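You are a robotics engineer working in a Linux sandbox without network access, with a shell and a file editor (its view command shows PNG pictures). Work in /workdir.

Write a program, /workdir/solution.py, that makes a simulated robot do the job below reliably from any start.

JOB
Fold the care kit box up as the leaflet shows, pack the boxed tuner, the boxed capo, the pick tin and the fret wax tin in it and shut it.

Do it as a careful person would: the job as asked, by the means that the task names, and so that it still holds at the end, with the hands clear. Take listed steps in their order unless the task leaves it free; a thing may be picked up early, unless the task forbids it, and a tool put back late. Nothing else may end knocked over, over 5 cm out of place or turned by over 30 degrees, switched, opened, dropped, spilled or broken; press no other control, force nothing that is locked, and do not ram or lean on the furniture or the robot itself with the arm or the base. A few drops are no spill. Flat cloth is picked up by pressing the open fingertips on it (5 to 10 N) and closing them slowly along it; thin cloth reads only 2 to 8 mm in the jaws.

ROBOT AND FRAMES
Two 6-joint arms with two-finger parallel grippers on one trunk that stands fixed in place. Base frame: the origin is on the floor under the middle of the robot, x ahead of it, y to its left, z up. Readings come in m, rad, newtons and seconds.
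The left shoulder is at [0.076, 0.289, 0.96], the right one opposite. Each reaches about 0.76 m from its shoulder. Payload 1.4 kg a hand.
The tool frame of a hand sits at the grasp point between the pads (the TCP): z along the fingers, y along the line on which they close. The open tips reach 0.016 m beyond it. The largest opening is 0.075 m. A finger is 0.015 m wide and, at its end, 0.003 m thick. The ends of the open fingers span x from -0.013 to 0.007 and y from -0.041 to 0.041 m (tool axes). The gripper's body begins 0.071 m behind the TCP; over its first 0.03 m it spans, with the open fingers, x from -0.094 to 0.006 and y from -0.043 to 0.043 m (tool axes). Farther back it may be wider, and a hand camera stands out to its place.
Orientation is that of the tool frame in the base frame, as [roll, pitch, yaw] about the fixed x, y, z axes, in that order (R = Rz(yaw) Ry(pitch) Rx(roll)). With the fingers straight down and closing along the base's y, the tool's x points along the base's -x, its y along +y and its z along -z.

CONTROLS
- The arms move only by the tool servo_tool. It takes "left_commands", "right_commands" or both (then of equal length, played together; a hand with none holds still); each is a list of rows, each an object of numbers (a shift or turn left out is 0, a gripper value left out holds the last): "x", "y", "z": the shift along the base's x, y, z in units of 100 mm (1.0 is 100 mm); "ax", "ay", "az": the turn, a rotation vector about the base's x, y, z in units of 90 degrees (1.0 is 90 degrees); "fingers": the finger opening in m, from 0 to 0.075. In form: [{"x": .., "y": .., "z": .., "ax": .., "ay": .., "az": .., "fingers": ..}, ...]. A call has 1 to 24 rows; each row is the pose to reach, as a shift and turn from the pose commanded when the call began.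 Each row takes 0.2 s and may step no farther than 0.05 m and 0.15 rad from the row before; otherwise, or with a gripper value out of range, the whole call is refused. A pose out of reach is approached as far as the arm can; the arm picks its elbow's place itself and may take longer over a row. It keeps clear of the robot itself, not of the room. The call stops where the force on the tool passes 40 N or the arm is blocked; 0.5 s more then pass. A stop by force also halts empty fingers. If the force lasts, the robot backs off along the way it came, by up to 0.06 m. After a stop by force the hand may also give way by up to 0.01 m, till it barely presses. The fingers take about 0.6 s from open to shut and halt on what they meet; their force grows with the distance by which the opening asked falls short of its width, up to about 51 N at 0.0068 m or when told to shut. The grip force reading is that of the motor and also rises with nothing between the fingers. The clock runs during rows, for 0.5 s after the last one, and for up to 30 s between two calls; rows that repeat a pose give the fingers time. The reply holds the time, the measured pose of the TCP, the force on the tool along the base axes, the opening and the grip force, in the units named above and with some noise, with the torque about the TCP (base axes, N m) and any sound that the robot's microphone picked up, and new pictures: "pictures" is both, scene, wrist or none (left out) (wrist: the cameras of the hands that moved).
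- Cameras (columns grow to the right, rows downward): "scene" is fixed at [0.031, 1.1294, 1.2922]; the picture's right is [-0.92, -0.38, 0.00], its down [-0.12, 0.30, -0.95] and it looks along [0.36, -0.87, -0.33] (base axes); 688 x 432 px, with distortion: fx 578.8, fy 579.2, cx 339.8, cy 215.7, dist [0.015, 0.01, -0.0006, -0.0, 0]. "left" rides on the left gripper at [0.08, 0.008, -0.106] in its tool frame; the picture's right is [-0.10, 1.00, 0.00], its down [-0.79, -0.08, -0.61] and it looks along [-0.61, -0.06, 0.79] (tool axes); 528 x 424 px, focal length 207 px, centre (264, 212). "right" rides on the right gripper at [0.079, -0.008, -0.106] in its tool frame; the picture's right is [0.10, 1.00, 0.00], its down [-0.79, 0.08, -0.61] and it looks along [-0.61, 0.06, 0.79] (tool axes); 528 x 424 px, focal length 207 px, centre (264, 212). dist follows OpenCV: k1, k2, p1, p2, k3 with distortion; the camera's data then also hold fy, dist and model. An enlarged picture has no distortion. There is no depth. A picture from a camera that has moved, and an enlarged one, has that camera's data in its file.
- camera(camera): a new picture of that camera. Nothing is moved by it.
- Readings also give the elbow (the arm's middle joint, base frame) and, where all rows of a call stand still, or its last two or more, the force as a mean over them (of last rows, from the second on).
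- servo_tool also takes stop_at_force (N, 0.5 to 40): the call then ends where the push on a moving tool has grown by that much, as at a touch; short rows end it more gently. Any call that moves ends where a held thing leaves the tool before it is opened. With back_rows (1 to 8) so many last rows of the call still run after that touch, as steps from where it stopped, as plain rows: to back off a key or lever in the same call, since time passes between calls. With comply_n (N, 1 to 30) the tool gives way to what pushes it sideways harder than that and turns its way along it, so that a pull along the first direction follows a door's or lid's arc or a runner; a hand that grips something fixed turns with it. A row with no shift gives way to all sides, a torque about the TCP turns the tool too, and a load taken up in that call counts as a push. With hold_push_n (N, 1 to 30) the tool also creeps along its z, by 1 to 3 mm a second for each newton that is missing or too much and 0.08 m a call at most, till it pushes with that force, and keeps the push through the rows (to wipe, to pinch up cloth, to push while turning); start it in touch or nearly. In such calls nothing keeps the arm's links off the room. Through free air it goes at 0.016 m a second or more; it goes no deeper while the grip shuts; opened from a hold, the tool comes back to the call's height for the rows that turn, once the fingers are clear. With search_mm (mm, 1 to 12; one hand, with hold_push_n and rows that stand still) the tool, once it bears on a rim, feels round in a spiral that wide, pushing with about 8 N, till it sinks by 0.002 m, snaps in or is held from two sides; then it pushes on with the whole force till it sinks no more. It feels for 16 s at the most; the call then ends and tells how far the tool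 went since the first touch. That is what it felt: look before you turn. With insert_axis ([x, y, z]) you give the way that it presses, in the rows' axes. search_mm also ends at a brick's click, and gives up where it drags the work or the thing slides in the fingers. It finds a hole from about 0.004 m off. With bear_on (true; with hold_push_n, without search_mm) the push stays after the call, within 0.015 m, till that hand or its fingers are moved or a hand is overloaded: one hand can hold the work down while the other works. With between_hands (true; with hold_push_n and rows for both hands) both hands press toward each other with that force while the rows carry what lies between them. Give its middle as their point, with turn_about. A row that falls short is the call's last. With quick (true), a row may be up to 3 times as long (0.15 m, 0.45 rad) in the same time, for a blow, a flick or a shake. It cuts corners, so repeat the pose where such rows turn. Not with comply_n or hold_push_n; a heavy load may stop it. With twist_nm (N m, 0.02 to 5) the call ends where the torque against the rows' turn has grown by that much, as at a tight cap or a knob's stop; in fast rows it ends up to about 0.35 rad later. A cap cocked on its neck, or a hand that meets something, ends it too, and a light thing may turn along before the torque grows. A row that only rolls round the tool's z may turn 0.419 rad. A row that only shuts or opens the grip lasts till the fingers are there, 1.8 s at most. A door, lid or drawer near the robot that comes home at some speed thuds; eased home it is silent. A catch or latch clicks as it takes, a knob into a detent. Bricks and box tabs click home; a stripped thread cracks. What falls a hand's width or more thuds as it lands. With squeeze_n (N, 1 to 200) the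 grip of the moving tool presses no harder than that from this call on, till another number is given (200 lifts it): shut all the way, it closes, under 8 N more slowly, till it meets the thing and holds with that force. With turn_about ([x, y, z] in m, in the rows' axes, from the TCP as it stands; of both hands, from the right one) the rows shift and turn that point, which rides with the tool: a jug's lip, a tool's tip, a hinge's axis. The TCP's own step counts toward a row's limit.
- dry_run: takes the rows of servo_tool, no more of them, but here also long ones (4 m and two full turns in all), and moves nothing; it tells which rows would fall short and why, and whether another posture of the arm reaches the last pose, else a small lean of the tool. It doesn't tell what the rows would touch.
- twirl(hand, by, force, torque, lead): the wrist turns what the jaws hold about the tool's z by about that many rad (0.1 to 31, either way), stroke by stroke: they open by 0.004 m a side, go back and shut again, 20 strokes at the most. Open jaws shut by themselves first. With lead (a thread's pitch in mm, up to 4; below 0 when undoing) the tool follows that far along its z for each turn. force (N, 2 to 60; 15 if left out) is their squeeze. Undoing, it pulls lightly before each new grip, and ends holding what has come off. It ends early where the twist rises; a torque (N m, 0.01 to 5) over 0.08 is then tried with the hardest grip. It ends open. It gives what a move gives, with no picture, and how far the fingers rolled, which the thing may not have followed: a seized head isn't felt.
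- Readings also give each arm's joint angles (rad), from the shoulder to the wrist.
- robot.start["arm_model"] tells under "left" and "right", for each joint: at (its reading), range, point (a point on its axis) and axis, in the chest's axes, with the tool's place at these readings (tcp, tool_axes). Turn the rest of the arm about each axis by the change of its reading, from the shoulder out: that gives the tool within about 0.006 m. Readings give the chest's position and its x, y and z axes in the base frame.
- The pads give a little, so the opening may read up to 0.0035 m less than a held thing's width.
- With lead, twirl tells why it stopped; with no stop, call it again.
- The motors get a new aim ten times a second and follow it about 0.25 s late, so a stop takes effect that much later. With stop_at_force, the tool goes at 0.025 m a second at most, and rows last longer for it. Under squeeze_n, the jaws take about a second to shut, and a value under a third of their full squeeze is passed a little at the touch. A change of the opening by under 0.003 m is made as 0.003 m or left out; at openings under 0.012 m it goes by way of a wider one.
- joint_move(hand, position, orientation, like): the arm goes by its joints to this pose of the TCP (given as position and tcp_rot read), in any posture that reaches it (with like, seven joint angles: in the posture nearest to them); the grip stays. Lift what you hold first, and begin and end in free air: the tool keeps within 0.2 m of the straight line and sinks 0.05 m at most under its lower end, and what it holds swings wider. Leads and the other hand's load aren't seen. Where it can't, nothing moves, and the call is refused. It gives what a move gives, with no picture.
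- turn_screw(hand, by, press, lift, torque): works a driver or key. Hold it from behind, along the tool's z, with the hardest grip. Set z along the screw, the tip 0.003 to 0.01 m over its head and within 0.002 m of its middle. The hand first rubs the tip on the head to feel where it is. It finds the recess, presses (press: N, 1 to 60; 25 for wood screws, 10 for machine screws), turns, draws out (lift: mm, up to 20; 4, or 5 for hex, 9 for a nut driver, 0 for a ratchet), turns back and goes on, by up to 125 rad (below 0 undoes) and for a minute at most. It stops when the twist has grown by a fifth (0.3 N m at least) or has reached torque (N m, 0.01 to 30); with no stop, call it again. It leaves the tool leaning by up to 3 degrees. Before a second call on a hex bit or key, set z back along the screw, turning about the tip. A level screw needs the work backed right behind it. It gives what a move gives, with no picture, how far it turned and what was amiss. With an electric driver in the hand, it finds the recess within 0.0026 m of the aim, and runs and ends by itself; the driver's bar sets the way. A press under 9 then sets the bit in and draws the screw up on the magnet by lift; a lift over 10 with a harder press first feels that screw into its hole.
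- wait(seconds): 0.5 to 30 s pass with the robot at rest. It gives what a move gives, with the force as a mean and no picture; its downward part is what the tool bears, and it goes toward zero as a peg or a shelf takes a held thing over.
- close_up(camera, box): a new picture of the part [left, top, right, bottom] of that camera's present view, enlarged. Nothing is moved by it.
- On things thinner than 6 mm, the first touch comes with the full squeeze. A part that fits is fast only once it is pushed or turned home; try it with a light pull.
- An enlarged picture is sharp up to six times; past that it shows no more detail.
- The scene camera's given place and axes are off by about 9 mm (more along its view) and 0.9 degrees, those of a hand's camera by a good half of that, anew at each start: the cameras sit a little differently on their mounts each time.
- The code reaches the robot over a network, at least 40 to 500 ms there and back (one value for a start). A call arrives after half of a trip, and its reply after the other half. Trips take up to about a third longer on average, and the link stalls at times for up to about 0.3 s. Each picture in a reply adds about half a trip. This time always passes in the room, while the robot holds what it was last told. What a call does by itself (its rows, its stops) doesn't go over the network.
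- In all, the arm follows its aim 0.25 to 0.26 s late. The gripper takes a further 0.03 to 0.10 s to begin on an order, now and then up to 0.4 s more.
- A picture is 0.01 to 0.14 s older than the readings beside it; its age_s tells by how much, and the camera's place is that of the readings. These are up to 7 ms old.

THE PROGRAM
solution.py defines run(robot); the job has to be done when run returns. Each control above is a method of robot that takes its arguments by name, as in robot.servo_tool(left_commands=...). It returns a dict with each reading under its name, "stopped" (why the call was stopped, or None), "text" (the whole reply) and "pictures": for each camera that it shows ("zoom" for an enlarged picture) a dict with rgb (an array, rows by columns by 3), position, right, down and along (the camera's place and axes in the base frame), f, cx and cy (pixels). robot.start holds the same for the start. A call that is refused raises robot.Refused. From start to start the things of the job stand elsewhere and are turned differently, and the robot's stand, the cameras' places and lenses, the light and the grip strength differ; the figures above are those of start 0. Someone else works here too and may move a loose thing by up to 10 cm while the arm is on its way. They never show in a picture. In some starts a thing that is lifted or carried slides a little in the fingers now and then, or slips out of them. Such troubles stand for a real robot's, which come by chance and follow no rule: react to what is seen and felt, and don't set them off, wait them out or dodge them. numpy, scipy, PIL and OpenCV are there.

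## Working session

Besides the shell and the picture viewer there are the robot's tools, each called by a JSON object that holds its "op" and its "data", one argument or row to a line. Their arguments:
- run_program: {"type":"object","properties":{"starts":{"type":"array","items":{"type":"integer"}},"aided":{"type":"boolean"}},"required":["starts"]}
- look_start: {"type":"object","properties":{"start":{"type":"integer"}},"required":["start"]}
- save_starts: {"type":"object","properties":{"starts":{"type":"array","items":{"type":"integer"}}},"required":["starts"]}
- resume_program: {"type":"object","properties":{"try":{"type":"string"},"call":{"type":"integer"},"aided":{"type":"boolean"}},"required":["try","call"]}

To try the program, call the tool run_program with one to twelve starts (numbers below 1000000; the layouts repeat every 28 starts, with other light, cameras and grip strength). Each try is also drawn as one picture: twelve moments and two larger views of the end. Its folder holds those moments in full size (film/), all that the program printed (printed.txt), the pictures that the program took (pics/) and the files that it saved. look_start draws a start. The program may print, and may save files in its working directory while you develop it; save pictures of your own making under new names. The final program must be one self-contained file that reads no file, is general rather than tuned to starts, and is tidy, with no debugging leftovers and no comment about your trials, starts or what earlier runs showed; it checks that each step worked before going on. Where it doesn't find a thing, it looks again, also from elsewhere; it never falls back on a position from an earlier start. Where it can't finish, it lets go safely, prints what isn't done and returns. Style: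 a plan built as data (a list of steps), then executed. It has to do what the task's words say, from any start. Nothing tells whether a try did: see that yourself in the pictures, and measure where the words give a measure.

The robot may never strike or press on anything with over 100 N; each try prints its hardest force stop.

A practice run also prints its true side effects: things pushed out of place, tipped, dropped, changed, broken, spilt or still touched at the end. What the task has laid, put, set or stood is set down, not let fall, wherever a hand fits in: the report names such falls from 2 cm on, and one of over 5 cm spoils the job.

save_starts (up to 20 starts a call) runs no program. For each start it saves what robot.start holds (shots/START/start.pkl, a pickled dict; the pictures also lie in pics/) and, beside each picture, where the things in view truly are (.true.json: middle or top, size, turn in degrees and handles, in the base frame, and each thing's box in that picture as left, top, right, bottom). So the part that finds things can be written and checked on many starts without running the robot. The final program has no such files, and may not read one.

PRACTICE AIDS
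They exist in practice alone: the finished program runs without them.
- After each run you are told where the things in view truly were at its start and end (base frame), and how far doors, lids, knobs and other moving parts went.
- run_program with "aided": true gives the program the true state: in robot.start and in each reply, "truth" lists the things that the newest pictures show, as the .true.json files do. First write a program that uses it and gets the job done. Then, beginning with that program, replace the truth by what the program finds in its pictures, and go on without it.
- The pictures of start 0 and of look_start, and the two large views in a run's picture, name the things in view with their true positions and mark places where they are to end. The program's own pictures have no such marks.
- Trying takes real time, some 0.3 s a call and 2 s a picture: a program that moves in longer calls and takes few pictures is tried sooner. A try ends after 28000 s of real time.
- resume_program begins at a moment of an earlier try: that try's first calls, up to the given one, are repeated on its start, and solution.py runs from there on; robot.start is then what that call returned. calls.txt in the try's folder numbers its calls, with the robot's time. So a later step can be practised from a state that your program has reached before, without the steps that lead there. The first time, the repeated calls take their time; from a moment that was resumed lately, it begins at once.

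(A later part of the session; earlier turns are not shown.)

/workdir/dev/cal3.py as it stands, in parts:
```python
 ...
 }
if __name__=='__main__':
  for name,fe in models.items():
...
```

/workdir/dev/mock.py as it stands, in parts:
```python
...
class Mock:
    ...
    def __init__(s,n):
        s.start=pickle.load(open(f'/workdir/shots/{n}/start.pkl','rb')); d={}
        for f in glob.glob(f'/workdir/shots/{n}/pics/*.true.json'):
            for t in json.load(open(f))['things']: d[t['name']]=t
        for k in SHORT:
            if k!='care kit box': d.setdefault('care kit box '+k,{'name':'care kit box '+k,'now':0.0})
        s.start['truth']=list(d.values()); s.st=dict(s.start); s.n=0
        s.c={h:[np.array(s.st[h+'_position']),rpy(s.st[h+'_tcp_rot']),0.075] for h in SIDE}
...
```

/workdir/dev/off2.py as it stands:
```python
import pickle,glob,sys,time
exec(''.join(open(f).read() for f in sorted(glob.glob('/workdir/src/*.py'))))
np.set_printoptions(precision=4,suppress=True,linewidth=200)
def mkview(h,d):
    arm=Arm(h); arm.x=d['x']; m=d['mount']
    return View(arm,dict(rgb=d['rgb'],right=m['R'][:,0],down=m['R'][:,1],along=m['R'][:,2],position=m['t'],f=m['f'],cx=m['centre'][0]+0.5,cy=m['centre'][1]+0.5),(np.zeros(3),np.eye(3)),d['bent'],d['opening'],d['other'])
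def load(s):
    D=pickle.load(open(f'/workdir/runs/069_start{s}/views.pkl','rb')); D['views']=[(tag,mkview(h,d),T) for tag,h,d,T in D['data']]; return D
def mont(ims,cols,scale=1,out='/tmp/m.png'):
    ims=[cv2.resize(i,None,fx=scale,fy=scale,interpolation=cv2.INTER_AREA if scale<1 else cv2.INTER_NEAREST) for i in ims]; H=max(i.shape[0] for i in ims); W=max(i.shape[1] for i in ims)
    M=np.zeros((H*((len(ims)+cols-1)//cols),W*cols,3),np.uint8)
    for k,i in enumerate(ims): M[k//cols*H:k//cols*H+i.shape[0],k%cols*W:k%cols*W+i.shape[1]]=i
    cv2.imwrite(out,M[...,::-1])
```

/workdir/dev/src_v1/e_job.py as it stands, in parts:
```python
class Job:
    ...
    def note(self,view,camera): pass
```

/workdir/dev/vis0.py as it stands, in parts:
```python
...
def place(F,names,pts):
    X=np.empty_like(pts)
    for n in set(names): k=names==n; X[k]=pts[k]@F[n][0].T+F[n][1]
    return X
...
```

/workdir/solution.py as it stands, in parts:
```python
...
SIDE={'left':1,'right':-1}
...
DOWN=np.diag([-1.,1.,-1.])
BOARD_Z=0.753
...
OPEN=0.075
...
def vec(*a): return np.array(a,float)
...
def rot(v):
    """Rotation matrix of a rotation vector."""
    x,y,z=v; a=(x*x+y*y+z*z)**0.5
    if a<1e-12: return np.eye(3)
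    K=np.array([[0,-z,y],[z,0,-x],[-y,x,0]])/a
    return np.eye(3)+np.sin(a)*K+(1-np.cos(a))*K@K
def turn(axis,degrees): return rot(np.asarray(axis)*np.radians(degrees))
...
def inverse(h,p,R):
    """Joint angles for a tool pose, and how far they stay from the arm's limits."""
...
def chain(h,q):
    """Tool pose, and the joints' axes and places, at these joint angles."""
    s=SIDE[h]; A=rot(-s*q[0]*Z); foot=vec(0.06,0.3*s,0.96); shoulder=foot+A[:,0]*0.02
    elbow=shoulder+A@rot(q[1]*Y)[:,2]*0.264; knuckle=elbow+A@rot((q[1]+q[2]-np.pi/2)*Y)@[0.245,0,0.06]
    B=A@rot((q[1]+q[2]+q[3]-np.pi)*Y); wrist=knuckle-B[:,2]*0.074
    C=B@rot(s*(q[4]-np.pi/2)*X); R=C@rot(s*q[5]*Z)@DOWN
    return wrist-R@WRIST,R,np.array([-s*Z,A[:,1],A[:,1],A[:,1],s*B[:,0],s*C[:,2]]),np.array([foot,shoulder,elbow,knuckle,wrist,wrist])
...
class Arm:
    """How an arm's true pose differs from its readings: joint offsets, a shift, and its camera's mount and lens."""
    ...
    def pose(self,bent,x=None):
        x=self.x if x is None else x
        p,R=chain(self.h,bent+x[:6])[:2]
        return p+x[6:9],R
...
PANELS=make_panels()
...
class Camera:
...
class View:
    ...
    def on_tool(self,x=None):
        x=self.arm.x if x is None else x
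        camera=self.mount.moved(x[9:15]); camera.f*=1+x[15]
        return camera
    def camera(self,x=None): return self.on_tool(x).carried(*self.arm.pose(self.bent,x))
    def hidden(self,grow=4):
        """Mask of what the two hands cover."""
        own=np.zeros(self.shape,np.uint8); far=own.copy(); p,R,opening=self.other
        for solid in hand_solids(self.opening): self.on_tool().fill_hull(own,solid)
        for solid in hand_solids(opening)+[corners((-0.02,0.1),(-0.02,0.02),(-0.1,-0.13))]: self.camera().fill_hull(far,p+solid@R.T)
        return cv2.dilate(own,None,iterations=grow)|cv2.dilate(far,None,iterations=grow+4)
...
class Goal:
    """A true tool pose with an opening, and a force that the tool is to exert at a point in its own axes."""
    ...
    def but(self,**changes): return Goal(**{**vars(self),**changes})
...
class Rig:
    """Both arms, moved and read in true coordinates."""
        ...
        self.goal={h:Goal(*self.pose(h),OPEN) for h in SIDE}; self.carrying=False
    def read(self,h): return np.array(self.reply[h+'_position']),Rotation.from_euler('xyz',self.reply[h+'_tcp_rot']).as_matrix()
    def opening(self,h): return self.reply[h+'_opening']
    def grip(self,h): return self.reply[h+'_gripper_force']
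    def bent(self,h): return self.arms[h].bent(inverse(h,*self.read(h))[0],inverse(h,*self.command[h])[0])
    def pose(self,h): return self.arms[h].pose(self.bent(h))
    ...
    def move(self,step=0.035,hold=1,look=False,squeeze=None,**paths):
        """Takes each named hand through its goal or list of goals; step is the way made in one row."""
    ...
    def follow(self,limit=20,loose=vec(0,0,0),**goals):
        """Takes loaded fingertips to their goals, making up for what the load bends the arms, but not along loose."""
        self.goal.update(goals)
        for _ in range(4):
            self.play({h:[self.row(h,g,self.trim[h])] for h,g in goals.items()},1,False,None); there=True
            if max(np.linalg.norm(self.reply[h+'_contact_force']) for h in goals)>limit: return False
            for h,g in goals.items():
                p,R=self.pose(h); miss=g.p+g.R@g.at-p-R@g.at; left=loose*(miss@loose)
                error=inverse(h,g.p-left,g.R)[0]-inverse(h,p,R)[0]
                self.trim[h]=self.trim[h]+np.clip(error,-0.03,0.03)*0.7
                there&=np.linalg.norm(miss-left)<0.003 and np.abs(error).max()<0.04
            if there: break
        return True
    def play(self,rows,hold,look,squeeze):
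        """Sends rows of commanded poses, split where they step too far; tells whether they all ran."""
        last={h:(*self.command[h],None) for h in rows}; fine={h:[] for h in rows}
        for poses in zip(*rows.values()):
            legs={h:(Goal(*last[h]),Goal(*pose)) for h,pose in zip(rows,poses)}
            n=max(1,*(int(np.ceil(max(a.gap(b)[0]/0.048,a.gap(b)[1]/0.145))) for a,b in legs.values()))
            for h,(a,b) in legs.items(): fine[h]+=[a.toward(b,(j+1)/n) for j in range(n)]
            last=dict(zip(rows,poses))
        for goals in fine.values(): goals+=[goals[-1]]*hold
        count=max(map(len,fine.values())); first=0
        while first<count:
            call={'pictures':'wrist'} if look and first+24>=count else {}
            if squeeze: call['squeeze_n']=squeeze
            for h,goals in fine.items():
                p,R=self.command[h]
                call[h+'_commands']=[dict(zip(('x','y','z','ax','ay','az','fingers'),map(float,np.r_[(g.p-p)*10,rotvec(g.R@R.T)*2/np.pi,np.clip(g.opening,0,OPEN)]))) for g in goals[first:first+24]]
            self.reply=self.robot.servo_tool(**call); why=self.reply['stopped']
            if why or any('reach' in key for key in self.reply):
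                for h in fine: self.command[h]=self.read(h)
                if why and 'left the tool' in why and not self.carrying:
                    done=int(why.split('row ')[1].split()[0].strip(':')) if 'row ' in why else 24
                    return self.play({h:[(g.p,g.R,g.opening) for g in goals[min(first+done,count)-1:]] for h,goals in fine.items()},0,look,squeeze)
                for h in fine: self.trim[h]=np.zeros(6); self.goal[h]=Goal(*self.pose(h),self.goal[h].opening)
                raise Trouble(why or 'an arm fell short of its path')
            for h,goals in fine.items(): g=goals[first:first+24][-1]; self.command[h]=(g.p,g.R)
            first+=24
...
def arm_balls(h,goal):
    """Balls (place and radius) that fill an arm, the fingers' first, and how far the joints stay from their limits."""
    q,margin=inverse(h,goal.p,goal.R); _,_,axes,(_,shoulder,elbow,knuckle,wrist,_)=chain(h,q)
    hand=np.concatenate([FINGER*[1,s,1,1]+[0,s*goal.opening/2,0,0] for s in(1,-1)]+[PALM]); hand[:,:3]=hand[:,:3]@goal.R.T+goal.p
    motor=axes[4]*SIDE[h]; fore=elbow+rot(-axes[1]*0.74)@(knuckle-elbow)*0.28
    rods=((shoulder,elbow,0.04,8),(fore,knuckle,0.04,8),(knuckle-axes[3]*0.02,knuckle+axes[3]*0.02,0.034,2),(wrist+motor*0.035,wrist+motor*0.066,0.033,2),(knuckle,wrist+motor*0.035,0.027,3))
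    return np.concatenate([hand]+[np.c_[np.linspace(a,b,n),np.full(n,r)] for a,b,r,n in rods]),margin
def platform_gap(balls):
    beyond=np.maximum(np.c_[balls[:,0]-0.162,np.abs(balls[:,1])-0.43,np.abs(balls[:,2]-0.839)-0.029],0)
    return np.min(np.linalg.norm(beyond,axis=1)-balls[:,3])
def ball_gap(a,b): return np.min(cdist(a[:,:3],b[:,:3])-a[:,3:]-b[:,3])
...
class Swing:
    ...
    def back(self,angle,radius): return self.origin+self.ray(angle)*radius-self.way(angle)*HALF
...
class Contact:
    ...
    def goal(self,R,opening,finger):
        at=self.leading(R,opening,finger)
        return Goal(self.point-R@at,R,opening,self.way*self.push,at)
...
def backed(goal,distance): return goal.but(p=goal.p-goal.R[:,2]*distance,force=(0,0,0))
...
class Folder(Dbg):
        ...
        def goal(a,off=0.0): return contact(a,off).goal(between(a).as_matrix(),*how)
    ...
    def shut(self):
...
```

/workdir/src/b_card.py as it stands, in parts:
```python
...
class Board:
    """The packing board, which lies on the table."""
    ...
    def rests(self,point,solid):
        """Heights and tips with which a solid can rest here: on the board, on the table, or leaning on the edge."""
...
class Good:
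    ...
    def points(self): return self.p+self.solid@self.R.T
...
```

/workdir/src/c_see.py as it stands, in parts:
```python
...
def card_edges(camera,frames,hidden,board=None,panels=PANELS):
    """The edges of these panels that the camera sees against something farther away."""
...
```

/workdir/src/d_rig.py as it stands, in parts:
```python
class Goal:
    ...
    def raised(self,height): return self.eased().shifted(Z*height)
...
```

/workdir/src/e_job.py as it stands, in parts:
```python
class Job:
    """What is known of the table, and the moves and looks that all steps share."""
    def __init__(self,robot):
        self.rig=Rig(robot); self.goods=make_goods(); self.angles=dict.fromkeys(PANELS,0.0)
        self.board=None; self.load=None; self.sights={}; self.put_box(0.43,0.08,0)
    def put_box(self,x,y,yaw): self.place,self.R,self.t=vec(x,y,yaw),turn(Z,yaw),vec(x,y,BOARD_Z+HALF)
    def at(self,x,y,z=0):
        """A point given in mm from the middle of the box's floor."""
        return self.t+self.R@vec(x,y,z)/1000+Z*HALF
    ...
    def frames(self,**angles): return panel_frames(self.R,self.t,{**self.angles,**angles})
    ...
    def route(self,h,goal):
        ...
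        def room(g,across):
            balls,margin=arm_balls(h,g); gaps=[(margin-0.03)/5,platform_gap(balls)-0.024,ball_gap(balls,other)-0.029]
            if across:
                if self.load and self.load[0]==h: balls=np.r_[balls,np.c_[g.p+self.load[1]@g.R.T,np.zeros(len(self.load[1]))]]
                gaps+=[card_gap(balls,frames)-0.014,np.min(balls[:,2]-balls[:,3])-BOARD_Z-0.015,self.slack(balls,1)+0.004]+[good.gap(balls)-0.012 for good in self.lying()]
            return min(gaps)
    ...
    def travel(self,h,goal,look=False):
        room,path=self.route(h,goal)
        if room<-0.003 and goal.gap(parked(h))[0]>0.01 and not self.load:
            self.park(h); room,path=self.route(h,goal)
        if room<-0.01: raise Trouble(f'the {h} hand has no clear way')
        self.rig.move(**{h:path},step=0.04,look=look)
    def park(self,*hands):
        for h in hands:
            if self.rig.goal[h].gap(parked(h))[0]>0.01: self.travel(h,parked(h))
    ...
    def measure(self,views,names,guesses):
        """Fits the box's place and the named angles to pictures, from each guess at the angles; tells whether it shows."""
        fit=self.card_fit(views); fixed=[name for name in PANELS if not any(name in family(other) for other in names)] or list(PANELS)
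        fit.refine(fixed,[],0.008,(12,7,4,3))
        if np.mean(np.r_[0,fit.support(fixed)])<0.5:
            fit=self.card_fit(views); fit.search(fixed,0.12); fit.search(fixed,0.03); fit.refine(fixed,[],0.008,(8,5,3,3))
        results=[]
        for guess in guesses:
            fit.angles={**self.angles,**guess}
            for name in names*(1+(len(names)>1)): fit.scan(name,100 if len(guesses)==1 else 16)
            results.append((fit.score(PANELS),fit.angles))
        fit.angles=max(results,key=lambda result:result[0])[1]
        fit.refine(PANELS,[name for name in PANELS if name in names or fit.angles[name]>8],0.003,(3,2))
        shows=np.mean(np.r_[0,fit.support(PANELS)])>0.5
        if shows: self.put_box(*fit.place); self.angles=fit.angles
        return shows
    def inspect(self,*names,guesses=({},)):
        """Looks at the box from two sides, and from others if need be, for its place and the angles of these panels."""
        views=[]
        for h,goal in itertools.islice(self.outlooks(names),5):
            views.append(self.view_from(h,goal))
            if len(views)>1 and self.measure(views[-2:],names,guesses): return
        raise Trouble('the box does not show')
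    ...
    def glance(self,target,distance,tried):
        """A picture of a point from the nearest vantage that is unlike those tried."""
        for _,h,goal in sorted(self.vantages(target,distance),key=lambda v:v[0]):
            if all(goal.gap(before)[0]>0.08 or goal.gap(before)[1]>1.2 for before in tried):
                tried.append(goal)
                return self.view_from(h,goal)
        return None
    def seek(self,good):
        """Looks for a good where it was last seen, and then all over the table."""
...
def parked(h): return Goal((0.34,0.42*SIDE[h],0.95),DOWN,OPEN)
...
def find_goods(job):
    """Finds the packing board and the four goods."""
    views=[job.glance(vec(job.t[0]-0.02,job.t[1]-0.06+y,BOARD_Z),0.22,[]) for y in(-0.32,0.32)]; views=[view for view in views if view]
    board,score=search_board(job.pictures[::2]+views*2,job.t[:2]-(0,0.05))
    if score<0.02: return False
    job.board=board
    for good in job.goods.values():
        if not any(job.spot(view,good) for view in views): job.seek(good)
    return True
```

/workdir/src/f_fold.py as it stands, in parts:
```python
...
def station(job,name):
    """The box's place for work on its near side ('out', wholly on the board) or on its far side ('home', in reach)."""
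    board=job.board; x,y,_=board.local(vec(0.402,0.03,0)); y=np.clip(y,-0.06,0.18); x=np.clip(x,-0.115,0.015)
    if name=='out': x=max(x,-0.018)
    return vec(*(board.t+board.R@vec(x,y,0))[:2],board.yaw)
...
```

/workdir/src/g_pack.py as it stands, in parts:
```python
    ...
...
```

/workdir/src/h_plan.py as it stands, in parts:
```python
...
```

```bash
def shut(job):
    """Lowers the lid, bends its flap in behind the front wall and presses it home; a finger keeps the box from sliding."""
    rig=job.rig; back,lid,rest=(job.angles[name] for name in('B','L','LF')); ahead=job.R[:,1]
    def is_shut(): return job.angles['B']>82 and job.angles['B']+job.angles['L']>174
    if is_shut(): return True
    def stop(s,height,push=0.0,gap=0.0):
        R=job.axes(0,0,38*s); at=vec(-0.003,-s*0.003,TIP)
        return Goal(job.at(0,s*(78+gap),height)-R@at,R,0.0,-s*ahead*push,at)
    def astride(lid,lean,opening,down,push=0.0):
        R=job.axes(0,0,lean); at=vec(-0.003,-opening/2,TIP)
        return Goal(Swing(job.frames(B=90),'L',0).back(lid,0.121)-R@at,R,opening,-Z*down-ahead*push,at)
    def cage(lid,flap):
        frames=job.frames(B=90,L=lid); span=Swing(frames,'L',0).back(lid,0.121)-Swing(frames,'LF',0).back(flap,0.024)
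        return astride(lid,np.degrees(np.arcsin(unit(span)[2])),np.linalg.norm(span),1.5,max(0,flap-rest)*0.1)
    approach(job,'left',stop(1,60,gap=25)); rig.move(left=[stop(1,22,gap=15),stop(1,22,gap=2)],step=0.02)
    keys=[(a,lid+4,1.5,0.143) for a in np.linspace(back,70,3) if lid<10]+[(80,12,2,0.12),(90,15,2,0.11),(90,30,2,0.1),(90,45,2,0.09),(90,58,2,0.085),(90,66,2,0.085)]
    start=behind_lid(job,back-8,lid,0,0.143 if lid<10 else 0.1); job.travel('right',start.backed(0.045).raised(0.05))
    rig.move(right=[start.backed(0.045),start]+[behind_lid(job,*k) for k in keys if k[0]+k[1]>back+lid],step=0.015)
    rig.follow(left=stop(1,22,1,gap=2),right=behind_lid(job,90,69,2,0.085)); job.angles.update(B=89,L=68)
    beside=astride(69,20,0.065,0).shifted(Z*0.02+ahead*0.055)
    rig.move(left=[stop(1,22,gap=15).backed(0.05),beside],step=0.02,hold=2,look=True); job.measure([rig.view('left')],('L',),({},{}))
    rig.move(left=[astride(69,20,0.065,0).shifted(Z*0.02+ahead*0.005),astride(68,20,0.065,1)],step=0.01)
    rig.move(right=[rig.goal['right'].backed(0.04),stop(-1,90,gap=30),stop(-1,38,gap=20),stop(-1,38,gap=3)],step=0.02); rig.follow(right=stop(-1,38,1))
    for key in((67,65),(66,80),(66,95),(66,108),(72,108),(78,104)):
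        goal=cage(*key); rig.follow(left=goal,right=stop(-1,38,-goal.force@ahead))
    for key in((81,25),(85,8),(89,-8),(92,-10)): rig.follow(left=astride(*key,0.03,3),right=stop(-1,38,1))
    rig.wait(DWELL); rig.move(right=[stop(-1,38,gap=20),stop(-1,100,gap=30)],step=0.02)
    rig.move(left=[rig.goal['left'].raised(height) for height in(0.008,0.04,0.2)],step=0.01)
    job.angles.update(SHUT); job.park('right'); job.inspect('B','L','LF',guesses=(SHUT,{'B':81,'L':61,'LF':0},{'B':48,'L':54,'LF':65}))
    return is_shut()
E
cat > src/g_pack.py <<'E'
SLOTS={'boxed tuner':(-37,26),'boxed capo':(37,28),'pick tin':(-35,-34),'fret wax tin':(35,-34)}
PAD=vec(-0.004,0,TIP-0.007)
Grip=namedtuple('Grip','cost hand goal width pitch across')
def grip_axes(yaw,lean,tilt=0):
    """The hand's axes with the jaws' line turned by yaw and tilted, and the wrist leaning about that line."""
    return turn(Z,yaw)@turn(X,tilt)@turn(Y,lean)@DOWN
def holding(job,h,point,R,opening):
    """The goal that has a point between the pads, drawn back as far as the fingers must be to stay off the ground."""
    goal=Goal(point-R@PAD,R,opening,at=PAD); balls=arm_balls(h,goal)[0][:2*len(FINGER)+len(PALM)]
    floor=job.board.level(balls[:,:3],0.004)+2*HALF*PANELS['base'].covers((balls[:,:3]-job.t)@job.R)
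    return goal.backed(max(0,0.0025-np.min(balls[:,2]-balls[:,3]-floor))/-R[2,2])
def fits(job,h,goal,good,room=0.002):
    """Whether a hand can come down to a goal at a good, and go up again, without touching anything else."""
    frames=job.frames()
    for g in(goal,goal.raised(0.025),goal.raised(0.065)):
        balls,margin=arm_balls(h,g)
        if job.slack(balls,margin,good)<0 or card_gap(balls[balls[:,2]>BOARD_Z+0.009],frames)<room: return False
    return True
def grips(job,good,hands=SIDE):
    """Ways to take a good: with its width between the jaws, how far the fingers pitch from its down, and which axis is across."""
    normal=good.R[:,2]*np.sign(good.R[2,2]+1e-9); lines=[]
    if not good.round: lines=[(good.R[:,k],k) for k in(0,1)]
    elif normal[2]>0.5: lines=[(unit(np.cross(normal,turn(Z,a)@X)),1) for a in range(0,180,15)]
    else: lines=[(unit(np.cross(normal,Z)),1)]
    for (line,k),sign in itertools.product(lines,(1,-1)):
        line=line*sign; slope=np.degrees(np.arcsin(line[2])); width=2*good.half[k]
        if abs(slope)>35: continue
        for h,lean,lack in itertools.product(hands,(0,-12,12,-24,24,-36,34),(0,-9,9,-18,18)):
            R=grip_axes(heading(line)-90,lean,slope+lack)
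            if inverse(h,good.p-R@PAD+Z*0.065,R)[1]<0.12: continue
            pitch=np.degrees(np.arctan2(normal@R[:,0],-normal@R[:,2]))
            cost=abs(lean)/4+abs(slope)/2+lack**2/12+25*(width>0.055)+abs(inverse(h,good.p,R)[0][5])*2+abs(good.p[1]-0.3*SIDE[h])*30
            yield Grip(cost,h,Goal(good.p-R@PAD,R,OPEN),width,pitch,k)
def usable_grip(job,good,grip):
    """The grip with the widest opening that has room at the good; None if none has."""
    for spare in(0.026,0.012):
        goal=holding(job,grip.hand,good.p,grip.goal.R,min(OPEN,grip.width+spare))
        if goal.gap(grip.goal)[0]<0.008 and fits(job,grip.hand,goal,good): return grip._replace(goal=goal)
    return None
def put_downs(job,good,grip,spot,yaws):
    """Ways to set a gripped good down flat at a spot, with the jaws' line at one of the yaws: cost and goal."""
    found=[]
    for yaw,lack in itertools.product(yaws,(0,-11,11,-22,22)):
        lean=(grip.pitch+90)%180-90+lack
        for lean in(lean,lean-180*np.sign(lean)):
            if -40<lean<36:
                R=grip_axes(yaw,lean); point=spot+Z*(good.half[2]+good.radius*sin(abs(lack)))
                found.append((abs(lean)/4+lack**2/6+abs(inverse(grip.hand,point,R)[0][5])*2,point,R))
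    for cost,point,R in sorted(found,key=lambda f:f[0]):
        goal=Goal(point-R@(grip.goal.R.T@(good.p-grip.goal.p)),R,grip.width+0.008,at=PAD)
        if fits(job,grip.hand,goal,good): return cost,goal
    return None
def best_carry(job,good,places,hands=SIDE):
    """The cheapest grip and goal for taking a good to one of the places (cost, spot, axes of the spot or None)."""
    best=None
    for grip in sorted(grips(job,good,hands),key=lambda g:g.cost):
        if best and grip.cost>best[0]-places[0][0]: break
        grip=usable_grip(job,good,grip)
        for price,spot,yaw in places if grip else():
            if best and grip.cost+price>best[0]: break
            yaws=range(0,360,30) if yaw is None or good.round else [yaw+90*(1-grip.across)+half for half in(0,180)]
            found=put_downs(job,good,grip,spot,yaws)
            if found and (not best or grip.cost+price+found[0]<best[0]): best=(grip.cost+price+found[0],grip,found[1],spot)
    return best
def carry(job,good,places):
    """Picks a good up and sets it down at one of the places; False if no hand can do that."""
    rig=job.rig; hands=SIDE
    for _ in range(5):
        plan=best_carry(job,good,places(),hands) or best_carry(job,good,places())
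        if not plan: return False
        _,grip,down,spot=plan; h=grip.hand; hands=[h]; above=grip.goal.raised(0.055).but(opening=OPEN); before,points=good.p,good.points()
        if not job.spot(job.view_from(h,above),good,before): job.seek(good)
        elif cdist(points,good.points()).min(1).max()<0.012: break
    else: raise Trouble(f'the {good.name} does not stay in its place')
    same=min(grips(job,good,hands),key=lambda g:g.goal.gap(grip.goal)[1])
    at=holding(job,h,good.p,grip.goal.R if good.round else same.goal.R,grip.goal.opening)
    rig.move(**{h:[at.raised(0.04),at.raised(0.008)]},step=0.02); rig.settle(h); rig.move(**{h:at},step=0.01,hold=0)
    closed=at.but(opening=0.0); rig.move(**{h:closed},squeeze=22,hold=4)
    def held(): return -0.007<rig.opening(h)-grip.width<0.005
    if not held():
        rig.move(**{h:[at,at,at.raised(0.06)]},squeeze=200)
        raise Trouble(f'the {good.name} is not between the fingers')
    job.load=(h,(good.points()-at.p)@at.R); good.p=None; rig.carrying=True; down=down.but(opening=0.0)
    try:
        job.travel(h,down.raised(0.012))
        if not held(): raise Trouble(f'the {good.name} has slipped out of the fingers')
        rig.settle(h); rig.move(**{h:down},step=0.006,hold=2)
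    except Trouble:
        good.p=vec(*rig.pose(h)[0][:2],BOARD_Z+good.half[2])
        raise
    finally: rig.carrying=False
    job.load=None; good.p=spot+Z*good.half[2]; good.R=turn(Z,heading(down.R[:,1])-90*grip.across); free=down.but(opening=grip.width+0.008)
    rig.move(**{h:[free]*4+[free.raised(0.065)]},step=0.015,squeeze=200,hold=0)
    if not job.spot(job.view_from(h,free.raised(0.07).but(opening=OPEN)),good,good.p): job.seek(good)
    return True
def work_gap(job,points):
    """How far points lie from the ground that the blank and the fingers take up at its present place and its stations."""
    ground=np.concatenate([corners((-0.15,0.15),(-0.35,0.235),[0])@turn(Z,yaw).T+(x,y,0) for x,y,yaw in(job.place,station(job,'out'),station(job,'home'))])
    bounds=ConvexHull(ground[:,:2]).equations
    return np.max(points[...,:2]@bounds[:,:2].T+bounds[:,2],-1)
def free_spots(job,good):
    """Level spots in easy reach and out of the way, the nearest first."""
    board=job.board; spots=corners(np.arange(0.28,0.52,0.02),np.arange(-0.6,0.61,0.015),[0]); beyond=board.beyond(spots); x,y,_=board.local(spots).T
    ok=((beyond<-good.radius-0.004)|(beyond>good.radius+0.02))&(np.abs(x)<0.14)&(np.abs(y)<0.5)&(work_gap(job,spots)>good.radius+0.008)
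    for other in job.lying(good): ok&=np.linalg.norm(spots[:,:2]-other.p[:2],axis=1)>good.radius+other.radius+0.03
    spots[:,2]=board.level(spots); costs=np.linalg.norm(spots-good.p,axis=1)*60+np.hypot(spots[:,0]-0.36,np.abs(spots[:,1])-0.33)*80
    order=[k for k in np.argsort(costs) if ok[k]]
    return [(costs[k],spots[k],None) for k in order[:24:3]]
def clear_way(job):
    """Sets aside the goods that lie where the blank and the fingers have to go."""
    def in_the_way(): return sorted((good for good in job.lying() if work_gap(job,good.points()).min()<0),key=lambda good:-work_gap(job,good.p))
    for good in in_the_way():
        if not carry(job,good,lambda:free_spots(job,good)): raise Trouble(f'there is no way to set the {good.name} aside')
    return not in_the_way()
def is_packed(job,good):
    if good.p is None or abs(good.R[2,2])<0.95: return False
    x,y,_=((good.points()-job.t)@job.R*1000).T; slot=job.at(*SLOTS[good.name])
    return np.abs(x).max()<75 and -64<y.min() and y.max()<57 and np.linalg.norm((good.p-slot)[:2])<0.009
def pack(job,name):
    """Puts a good in its place in the box, by way of a nearer spot where no one grip will do."""
    good=job.goods[name]
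    if is_packed(job,good): return True
    def slot(): return [(0,job.at(*SLOTS[name]),job.place[2])]
    if good.p is None: job.seek(good)
    if not carry(job,good,slot) and not carry(job,good,lambda:free_spots(job,good)): raise Trouble(f'no hand can take the {name}')
    return is_packed(job,good)
E
cat > src/h_plan.py <<'E'
Step=namedtuple('Step','what action arguments tries')
PLAN=[Step('find the blank',find_blank,(),3),
      Step('find the goods',find_goods,(),3),
      Step('clear the way',clear_way,(),5),
      Step('slide the blank out',slide,('out',),4),
      Step('start the inner wall',pry,('I',),5),
      Step('start the near side',pry,('N',),5),
      Step('fold the near side up',fold_over,('N',),4),
      Step('slide the blank home',slide,('home',),4),
      Step('start the far side',pry,('F',),5),
      Step('fold the far side up',fold_over,('F',),4),
      Step('fold the far front ear in',fold_ear,('FF',),4),
      Step('fold the near front ear in',fold_ear,('NF',),4),
      Step('fold the far back ear in',fold_ear,('FB',),4),
      Step('fold the near back ear in',fold_ear,('NB',),4),
      Step('stand the far side up',set_upright,('F',),3),
      Step('stand the near side up',set_upright,('N',),3),
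      Step('roll the front wall over',roll_front,(),5),
      Step('slide the box out',slide,('out',),4),
      Step('start the near wing',pry,('NW',),5),
      Step('fold the near wing up',fold_over,('NW',),4),
      Step('slide the box home',slide,('home',),4),
      Step('start the far wing',pry,('FW',),5),
      Step('fold the far wing up',fold_over,('FW',),4),
      Step('start the lid flap',pry,('LF',),5),
      Step('fold the lid flap up',fold_over,('LF',),4),
      Step('start the back wall',start_back,(),4),
      Step('raise the back wall',raise_back,(),4),
      *(Step(f'pack the {name}',pack,(name,),7) for name in SLOTS),
      Step('shut the lid',shut,(),4)]
E
cat > /tmp/a.py <<'E'
exec(open('/workdir/dev/off2.py').read())
import json
for s in range(14):
    S=pickle.load(open(f'shots/{s}/start.pkl','rb'))
    class R: start=S
    rig=Rig(R); T=[t for f in glob.glob(f'shots/{s}/pics/*.true.json') for t in json.load(open(f))['things'] if t['name']=='care kit box'][0]; t0=time.time()
    out=[best_place([rig.view(h)],[flat_outline()],(0.44,0.08,0),(0.2,0.32,27),(0.008,0.008,4.5),0.01) for h in SIDE]
    print(s,[(round(float(sc),3),((np.array(p)-[*T['centre'][:2],T['yaw']%360-180])*[1000,1000,1]).round().tolist()) for sc,p in out],round(time.time()-t0,1))
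E
python3 /tmp/a.py
```

```text
0 [(0.127, [2.0, -17.0, 0.0]), (0.132, [-6.0, -9.0, -4.0])] 1.0
1 [(0.148, [-1.0, 27.0, 0.0]), (0.08, [47.0, 11.0, -8.0])] 0.9
2 [(0.14, [6.0, -14.0, -1.0]), (0.156, [-2.0, -6.0, -1.0])] 0.9
3 [(0.137, [0.0, -5.0, 5.0]), (0.061, [-48.0, 11.0, 5.0])] 1.0
4 [(0.058, [20.0, -77.0, 4.0]), (0.107, [20.0, 3.0, -1.0])] 1.0
5 [(0.115, [-1.0, 0.0, 2.0]), (0.132, [-17.0, -8.0, 2.0])] 0.9
6 [(0.142, [-10.0, 3.0, 0.0]), (0.1, [6.0, 19.0, -4.0])] 1.0
7 [(0.069, [31.0, -5.0, 4.0]), (0.117, [15.0, 3.0, 0.0])] 1.0
8 [(0.14, [-51.0, 10.0, -4.0]), (0.157, [-11.0, -6.0, 0.0])] 1.0
9 [(0.111, [-6.0, -13.0, 0.0]), (0.086, [2.0, -13.0, 0.0])] 1.0
10 [(0.105, [9.0, -15.0, -2.0]), (0.154, [-7.0, 1.0, 2.0])] 1.0
11 [(0.152, [4.0, -3.0, 4.0]), (0.077, [-20.0, -11.0, 4.0])] 1.0
12 [(0.135, [10.0, -11.0, -4.0]), (0.11, [2.0, -3.0, 0.0])] 1.1
13 [(0.142, [6.0, -12.0, 2.0]), (0.118, [-2.0, -28.0, 2.0])] 1.0
```

```bash
cd /workdir && python3 - <<'E'
s=open('src/h_plan.py').read()
s=s.replace("      Step('shut the lid',shut,(),4)]\n","      Step('check the packing',check_packing,(),4),\n      Step('shut the lid',shut,(),4)]\n")
s+='''def let_go(job):
    """Sets down what is held, takes the load off the card, and draws both hands back."""
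    rig=job.rig
    if job.load: put_back(job)
    for h in SIDE:
        here=Goal(*rig.pose(h),min(OPEN,rig.opening(h)+0.01)); away=here.backed(0.02).raised(np.clip(0.86-here.p[2],0,0.06))
        if here.p[2]<0.95 and inverse(h,away.p,away.R)[1]>0.03: rig.move(**{h:[here,here,here.backed(0.02),away]},step=0.015,squeeze=200)
    job.park(*SIDE)
def carry_out(job,step):
    """Tries a step till its check passes; after a trouble the hands let go and the box is looked at anew."""
    troubled=False
    for _ in range(step.tries):
        try:
            if troubled:
                let_go(job)
                if job.board: job.inspect(*(name for name in step.arguments if name in PANELS))
            troubled=False
            if step.action(job,*step.arguments): return True
        except (Trouble,job.rig.robot.Refused) as trouble:
            print(f'{step.what}: {trouble}'); troubled=True
    return False
def run(robot):
    job=Job(robot); left=list(itertools.dropwhile(lambda step:carry_out(job,step),PLAN))
    try: let_go(job)
    except (Trouble,robot.Refused) as trouble: print(f'the hands are not clear: {trouble}')
    print('Not done: '+', '.join(step.what for step in left) if left else 'The box is folded, packed and shut.')
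'''
open('src/h_plan.py','w').write(s)
s=open('src/g_pack.py').read()
s=s.replace("job.load=(h,(good.points()-at.p)@at.R); good.p=None","job.load=Load(h,(good.points()-at.p)@at.R,good,good.p,at); good.p=None")
s=s.replace("""    except Trouble:
        good.p=vec(*rig.pose(h)[0][:2],BOARD_Z+good.half[2])
        raise
""","""    except Trouble:
        if not held(): job.load=None; good.p=vec(*rig.pose(h)[0][:2],BOARD_Z+good.half[2])
        raise
""")
s=s.replace("def work_gap(",'''def put_back(job):
    """Sets the held good down again where it was taken."""
    rig=job.rig; h,_,good,p,goal=job.load
    job.travel(h,goal.but(opening=0.0).raised(0.01)); rig.move(**{h:goal.but(opening=0.0)},step=0.006)
    job.load=None; good.p=p; rig.move(**{h:[goal]*4+[goal.raised(0.06)]},squeeze=200)
def work_gap(''')
s=s.replace("Grip=namedtuple","Load=namedtuple('Load','hand solid good origin grasp')\nGrip=namedtuple")
s+='''def check_packing(job):
    """Looks into the box for all four goods, and packs again any that is not in its place."""
    view=job.glance(job.at(0,0,10),0.13,[])
    for good in job.goods.values():
        if not (view and job.spot(view,good,good.p)): job.seek(good)
    astray=[good for good in job.goods.values() if not is_packed(job,good)]
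    for good in astray: pack(job,good.name)
    return not astray
'''
open('src/g_pack.py','w').write(s)
s=open('src/e_job.py').read()
s=s.replace("self.load[0]==h","self.load.hand==h").replace("self.load[1]","self.load.solid").replace("self.sights={}; self.put_box","self.sights={}; self.pictures=[]; self.put_box")
open('src/e_job.py','w').write(s)
E
cat > dev/dbg.py <<'E'
import json,pickle,base64,sys,zlib,time,traceback
np.set_printoptions(precision=4,suppress=True,linewidth=200)
SHORT={'care kit box':'box','right front ear':'NF','left front ear':'FF','right back ear':'NB','left back ear':'FB','right side':'N','left side':'F','front wall':'W','wall top':'T','inner wall':'I','back wall':'B','lid':'L','lid flap':'LF','right lid wing':'NW','left lid wing':'FW'}
def truth(r): return {SHORT.get(t['name'][13:],SHORT.get(t['name'],t['name'])):t for t in r.get('truth',[])}
CHEAT=False; STOP=None; LOG=open('log.txt','w')
def log(*a): print(*a,file=LOG,flush=True)
class Spy:
    def __init__(s,robot): s.r=robot; s.start=robot.start; s.Refused=robot.Refused; s.n=0; s.T=truth(robot.start); s.all=dict(s.T); s.top=0
    def __getattr__(s,k):
        def call(**a):
            r=getattr(s.r,k)(**a); s.n+=1; T=truth(r)
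            if T: s.T=T; s.all.update(T)
            if 'left_contact_force' in r:
                F=[np.round(r[h+'_contact_force']).astype(int).tolist() for h in SIDE]
                log('    #',s.n,k[:5],*[f"{h[0]}{len(a[h+'_commands'])} {(np.array(r[h+'_position'])*1000).round().astype(int).tolist()} F{f} o{r[h+'_opening']*1000:.0f}" for h,f in zip(SIDE,F) if h+'_commands' in a],r.get('stopped') or '',r.get('heard',''))
            for key in r:
                if key not in s.start and key not in('stopped','text','pictures','truth') and not any(w in key for w in('joints allow','mean force','taken','stop')): log('  >>',s.n,key,str(r[key])[:150])
            return r
        return call
def pack_view(v): return dict(h=v.arm.h,rgb=v.rgb,mount=vars(v.mount),bent=v.bent,opening=v.opening,other=v.other,x=v.arm.x,tint=v.arm.board_tint)
def draw(view,camera,frames):
    im=view.rgb[...,::-1].copy(); e=card_edges(camera,frames,view.hidden())
    for u in e.uv: cv2.circle(im,tuple(np.round(u).astype(int).tolist()),0,(255,0,255),-1)
    return im
class Dbg(Job):
    def __init__(s,robot):
        s.spy=Spy(robot); Job.__init__(s,s.spy); s.first=0; s.off=None
        if 'RESUME' in globals():
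            d=pickle.loads(zlib.decompress(base64.b64decode(RESUME))); s.spy.n=d['n']; s.first=d['k']; vars(s).update(d['job']); s.rig.command=d['command']; s.rig.trim=d['trim']
            for h in SIDE: vars(s.rig.arms[h]).update(d['arms'][h]); s.rig.goal[h]=Goal(**d['goal'][h]); s.sights[h]=(Camera(**d['sights'][h][0]),d['sights'][h][1])
            for n,(p,R) in d['goods'].items(): s.goods[n].p,s.goods[n].R=p,R
            s.board=Board(*d['board']); s.put_box(*s.place)
    def mark(s,k):
        if not s.board: return
        d=dict(k=k,n=s.spy.n,job=dict(place=s.place,angles=s.angles,off=s.off),command=s.rig.command,trim=s.rig.trim,arms={h:vars(s.rig.arms[h]) for h in SIDE},goal={h:vars(s.rig.goal[h]) for h in SIDE},
               sights={h:(vars(c),m) for h,(c,m) in s.sights.items()},goods={n:(g.p,g.R) for n,g in s.goods.items()},board=(*s.board.t[:2],s.board.yaw))
        open(f'mark_{k}.z','wb').write(zlib.compress(pickle.dumps(d)))
    def local(s,p): return ((p-s.t)@s.R*1000-[0,0,1.5]).round(1)
    def box_error(s):
        b=s.spy.all.get('box')
        if not b: return None
        e=s.place-[*b['centre'][:2],b['yaw']%360-180]
        if s.off is None: s.off=e
        return ((e-s.off)*[1000,1000,1]).round().astype(int).tolist()
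    def keep(s,kind,views,before,**more):
        pickle.dump(dict(kind=kind,views=[pack_view(v) for v in views],before=before,after=(s.place,dict(s.angles)),T=dict(s.spy.all),board=s.board and (*s.board.t[:2],s.board.yaw),goods={n:(g.p,g.R) for n,g in s.goods.items()},off=s.off,**more),open(f'keep_{s.spy.n:03d}_{kind}.pkl','wb'))
    def measure(s,views,names,guesses):
        before=(s.place,dict(s.angles)); t0=time.time(); ok=Job.measure(s,views,names,guesses); T=s.spy.all; s.keep('measure',views,before,names=names,guesses=guesses)
        wrong={n:T[n]['now'] for n in PANELS if n in T and abs(T[n]['now']-s.angles[n])>6}
        log(' ',s.spy.n,'measure',ok,s.box_error(),*[f"{n}={s.angles[n]:.0f}"+(f"/{T[n]['now']:.0f}" if n in T else '') for n in PANELS if n in names or n in wrong],(s.place*[1000,1000,1]).round().tolist(),'WRONG'*bool(wrong))
        cv2.imwrite(f'fit_{s.spy.n:03d}.jpg',np.hstack([draw(v,v.camera(),s.frames()) for v in views]))
        if CHEAT:
            s.angles.update(wrong)
            if not ok or np.abs(s.box_error()).max()>6: b=T['box']; s.put_box(*(s.off+[*b['centre'][:2],b['yaw']%360-180])); log('   pose cheated'); ok=True
        return ok
    def confirm(s,h):
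        before=(s.place,dict(s.angles)); view=s.rig.view(h)
        try: Job.confirm(s,h); log(' ',s.spy.n,'confirm',((s.place-before[0])*[1000,1000,1]).round(1).tolist(),s.box_error())
        except Trouble:
            log(' ',s.spy.n,'confirm FAILED',s.box_error())
            if not CHEAT or np.abs(s.box_error()).max()>6: raise
        finally: s.keep('confirm',[view],before)
    def spot(s,view,good,near=None):
        before=good.p; ok=Job.spot(s,view,good,near); t=s.spy.all.get(good.name); s.keep('spot'+good.name[-5:].strip().replace(' ',''),[view],before,name=good.name,near=near)
        log(' ',s.spy.n,'spot',good.name,ok,*([(good.p*1000).round(),'box',s.local(good.p),f'tilt {np.degrees(np.arccos(abs(good.R[2,2]))):.0f}'] if ok else []),*([((good.p-t['centre'])*1000).round(),t['tilt']] if t and ok else []))
        return ok
real_carry_out=carry_out
def run(robot):
    job=Dbg(robot); t0=time.time(); out=[]
    for k,step in enumerate(PLAN):
        if k<job.first: continue
        if k==STOP: break
        job.mark(k); log(k,step.what,'call',job.spy.n,f'{time.time()-t0:.0f}s'); count=[0]
        def action(*a):
            count[0]+=1
            try: return step.action(*a)
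            except Exception as e: log('  TROUBLE',job.spy.n,repr(e)); raise
        try: ok=real_carry_out(job,step._replace(action=action))
        except Exception: traceback.print_exc(); ok=False
        if count[0]>1: out.append(f'{step.what} x{count[0]}')
        if not ok: print('FAILED',k,step.what); break
    else: k+=1
    job.mark(k); print('steps',k,'calls',job.spy.n,f'{time.time()-t0:.0f}s',out)
    try: let_go(job)
    except Exception as e: print('let go',e)
E
cat > mk <<'E'
#!/bin/bash
# mk "python line" [try step]: build the development solution.py; with try and step, the program's state before that step is put in
cd /workdir; cat src/*.py dev/dbg.py > solution.py; echo "$1" >> solution.py
if [ -n "$2" ]; then python3 - $2 $3 >> solution.py <<'P'
import sys,glob,pickle,base64,zlib
f=glob.glob(f'runs/{sys.argv[1]}*/mark_{sys.argv[2]}.z')[0]; b=open(f,'rb').read()
sys.stderr.write(f"resume {f.split('/')[1]} call {pickle.loads(zlib.decompress(b))['n']}\n")
print('RESUME=',repr(base64.b64encode(b).decode()))
P
fi
E
cat > dev/fake.py <<'E'
"""Kinematic dry run of the plan: python3 dev/fake.py START..."""
exec(open('/workdir/dev/off2.py').read())
import json,traceback
class FakeRobot:
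    class Refused(Exception): pass
    def __init__(s):
        s.pose={h:(vec(0.34,0.42*SIDE[h],0.95),DOWN) for h in SIDE}; s.o={h:OPEN for h in SIDE}; s.job=None; s.start=s.reply(); s.rows=0; s.log=[]
    def reply(s):
        r={'stopped':None,'text':'','pictures':{},'heard':'click'}
        for h,(p,R) in s.pose.items(): r.update({h+'_position':p,h+'_tcp_rot':Rotation.from_matrix(R).as_euler('xyz'),h+'_opening':s.o[h] or (s.job.width if s.job else 0),h+'_gripper_force':0,h+'_contact_force':[0,0,0]})
        return r
    def servo_tool(s,**a):
        start=dict(s.pose); n=max(len(a.get(h+'_commands',[])) for h in SIDE)
        for i in range(n):
            for h in SIDE:
                if h+'_commands' in a:
                    r=a[h+'_commands'][i]; p,R=start[h]
                    s.pose[h]=(p+vec(r['x'],r['y'],r['z'])/10,rot(vec(r['ax'],r['ay'],r['az'])*np.pi/2)@R); s.o[h]=r['fingers']
            s.log.append({h:Goal(*s.pose[h],s.o[h]) for h in SIDE}); s.rows+=1
        return s.reply()
    def wait(s,**a): return s.reply()
Rig.follow=lambda s,limit=0,loose=0,**g:(s.move(**g),1)[1]
Rig.view=lambda s,h:1
Arm.aim=lambda s,p,R,f,at:(lambda q,m:(q,q,m))(*inverse(s.h,p,R))
Arm.pose=lambda s,b,x=None:chain(s.h,b)[:2]
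Arm.bent=lambda s,q,c:q
D=load(3); SIGHTS={}
for _,v,_ in D['views']: v.other=(vec(0,0,5),DOWN,OPEN); SIGHTS[v.arm.h]=(v.on_tool(),v.hidden(6))
real_best=best_carry
def best_carry(job,good,places,hands=SIDE):
    b=real_best(job,good,places,hands)
    if b:
        job.width=b[1].width; job.note.add(f"{good.name[-5:]}:{b[1].hand[0]}c{b[0]:.0f}{'S' if places[0][2] is None else ''}")
    return b
class Fake(Job):
    width=0
    def measure(s,*a): return True
    def confirm(s,h): pass
    def spot(s,view,good,near=None): return True
    def route(s,h,goal):
        r=Job.route(s,h,goal); s.worst=min(s.worst,r[0]); return r
def layout(n):
    T={t['name']:t for f in glob.glob(f'/workdir/shots/{n}/pics/*.true.json') for t in json.load(open(f))['things']}
    T.setdefault('packing board',dict(centre=[0.482,0.126],yaw=-90)); return T
def dry(T,steps=None):
    r=FakeRobot(); j=Fake(r); r.job=j; j.sights=SIGHTS; b=T['care kit box']; j.put_box(*b['centre'][:2],b['yaw']%360-180); b=T['packing board']; j.board=Board(*b['centre'][:2],(b['yaw']+180)%180-90); t0=time.time(); out=[]; j.note=set()
    for n,g in j.goods.items():
        t=T.get(n,dict(centre=j.board.t+[0.05,0.33*(1 if 'boxed' in n else -1)+0.04*('tuner' in n or 'pick' in n),0]+X*0.08*('pick' in n or 'tuner' in n),yaw=20)); g.R=turn(Z,t['yaw']); g.p=vec(*t['centre'])
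        z,tip=list(j.board.rests(g.p,g.solid@g.R.T))[-1 if t.get('tilt') else 0]; g.p[2]=z; g.R=tip@g.R
    for k,step in enumerate(PLAN):
        if k<2 or (steps and k not in steps): continue
        j.worst=1; t1=time.time()
        try:
            for i in range(3):
                if step.action(j,*step.arguments): break
            else: out.append(f'{step.what}: check')
        except Trouble as e:
            out.append(f'{k} {step.what}: {e} @{traceback.extract_tb(e.__traceback__)[1].lineno}'); j.load=None
            for h in SIDE: r.pose[h]=(parked(h).p,DOWN); j.rig.goal[h]=parked(h); j.rig.command[h]=r.pose[h]
            if step.action in(fold_over,fold_ear): j.angles[step.arguments[0]]=80
            if step.action is pry: j.angles[step.arguments[0]]=16
            if step.action is roll_front: j.angles.update(LOCKED)
        g=[1,1]
        for row in r.log:
            a,b=(arm_balls(h,row[h])[0] for h in SIDE); g=[min(g[0],ball_gap(a,b)),min(g[1],platform_gap(a),platform_gap(b))]
        r.log=[]
        if g[0]<0.027 or g[1]<0.022 or j.worst<-0.003 or time.time()-t1>25: out.append(f'{k} {step.what}: arms {g[0]*1000:.0f} platform {g[1]*1000:.0f} route {j.worst*1000:.0f} {time.time()-t1:.0f}s')
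    print(' home',station(j,'home').round(3),f'{time.time()-t0:.0f}s rows {r.rows}',sorted(j.note),*out,sep='\n     ' if out else ' ',flush=True)
    return j
if __name__=='__main__':
    for n in sys.argv[1:]: print(n,end=''); dry(layout(int(n)))
E
export OMP_NUM_THREADS=1 OPENBLAS_NUM_THREADS=1; (python3 dev/fake.py 10 > /tmp/f1.txt 2>&1 &  python3 dev/fake.py 3 > /tmp/f2.txt 2>&1; wait); cat /tmp/f1.txt /tmp/f2.txt
```

```text
10Traceback (most recent call last):
  File "/workdir/dev/fake.py", line 71, in <module>
    for n in sys.argv[1:]: print(n,end=''); dry(layout(int(n)))
                                            ~~~^^^^^^^^^^^^^^^^
  File "/workdir/dev/fake.py", line 55, in dry
    if step.action(j,*step.arguments): break
       ~~~~~~~~~~~^^^^^^^^^^^^^^^^^^^
  File "<string>", line 1146, in check_packing
  File "<string>", line 1138, in pack
  File "<string>", line 1077, in carry
  File "/workdir/dev/fake.py", line 31, in best_carry
    b=real_best(job,good,places,hands)
  File "<string>", line 1064, in best_carry
  File "<string>", line 1038, in grips
TypeError: unsupported operand type(s) for -: 'NoneType' and 'float'
3Traceback (most recent call last):
  File "/workdir/dev/fake.py", line 71, in <module>
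    for n in sys.argv[1:]: print(n,end=''); dry(layout(int(n)))
                                            ~~~^^^^^^^^^^^^^^^^
  File "/workdir/dev/fake.py", line 55, in dry
    if step.action(j,*step.arguments): break
       ~~~~~~~~~~~^^^^^^^^^^^^^^^^^^^
  File "<string>", line 1146, in check_packing
  File "<string>", line 1138, in pack
  File "<string>", line 1077, in carry
  File "/workdir/dev/fake.py", line 31, in best_carry
    b=real_best(job,good,places,hands)
  File "<string>", line 1064, in best_carry
  File "<string>", line 1038, in grips
TypeError: unsupported operand type(s) for -: 'NoneType' and 'float'
```

```bash
cd /workdir && wc -l src/* && python3 - <<'E'
s=open('dev/fake.py').read()
s=s.replace("    def confirm(s,h): pass\n","    def confirm(s,h): pass\n    def seek(s,g): pass\n")
s=s.replace("; j.load=None\n","\n            if j.load: j.load.good.p=j.load.origin; j.load=None\n")
open('dev/fake.py','w').write(s)
E
export OMP_NUM_THREADS=1 OPENBLAS_NUM_THREADS=1; (python3 dev/fake.py 10 > /tmp/f1.txt 2>&1 &  python3 dev/fake.py 3 > /tmp/f2.txt 2>&1; wait); cat /tmp/f1.txt /tmp/f2.txt
```

```text
   97 src/a_math.py
  108 src/b_card.py
  221 src/c_see.py
  133 src/d_rig.py
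  162 src/e_job.py
  286 src/f_fold.py
  140 src/g_pack.py
   57 src/h_plan.py
 1204 total
10 home
     [0.402 0.066 0.   ]
     25s rows 3707
     [' capo:lc10', ' capo:lc14S', 'k tin:rc4', 'tuner:lc5', 'x tin:rc7']
     29 pack the pick tin: the right hand has no clear way @1138
     29 pack the pick tin: arms 403 platform 52 route -19 1s
     30 pack the fret wax tin: the right hand has no clear way @1138
     30 pack the fret wax tin: arms 534 platform 32 route -18 1s
     31 check the packing: the right hand has no clear way @1146
     31 check the packing: arms 373 platform 52 route -19 1s
     32 shut the lid: the left hand cannot reach [0.399 0.122 0.958] @1005
3 home
     [0.375 0.055 1.   ]
     25s rows 3708
     [' capo:lc93', 'k tin:rc19S', 'k tin:rc2', 'tuner:lc8', 'x tin:rc3', 'x tin:rc9S']
     28 pack the boxed capo: arms 355 platform 29 route -3 1s
     29 pack the pick tin: the right hand has no clear way @1138
     29 pack the pick tin: arms 393 platform 52 route -11 1s
     30 pack the fret wax tin: the right hand has no clear way @1138
     30 pack the fret wax tin: arms 529 platform 52 route -24 1s
     31 check the packing: the right hand has no clear way @1146
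     31 check the packing: arms 350 platform 52 route -11 1s
     32 shut the lid: the left hand cannot reach [0.371 0.112 0.968] @1005
```

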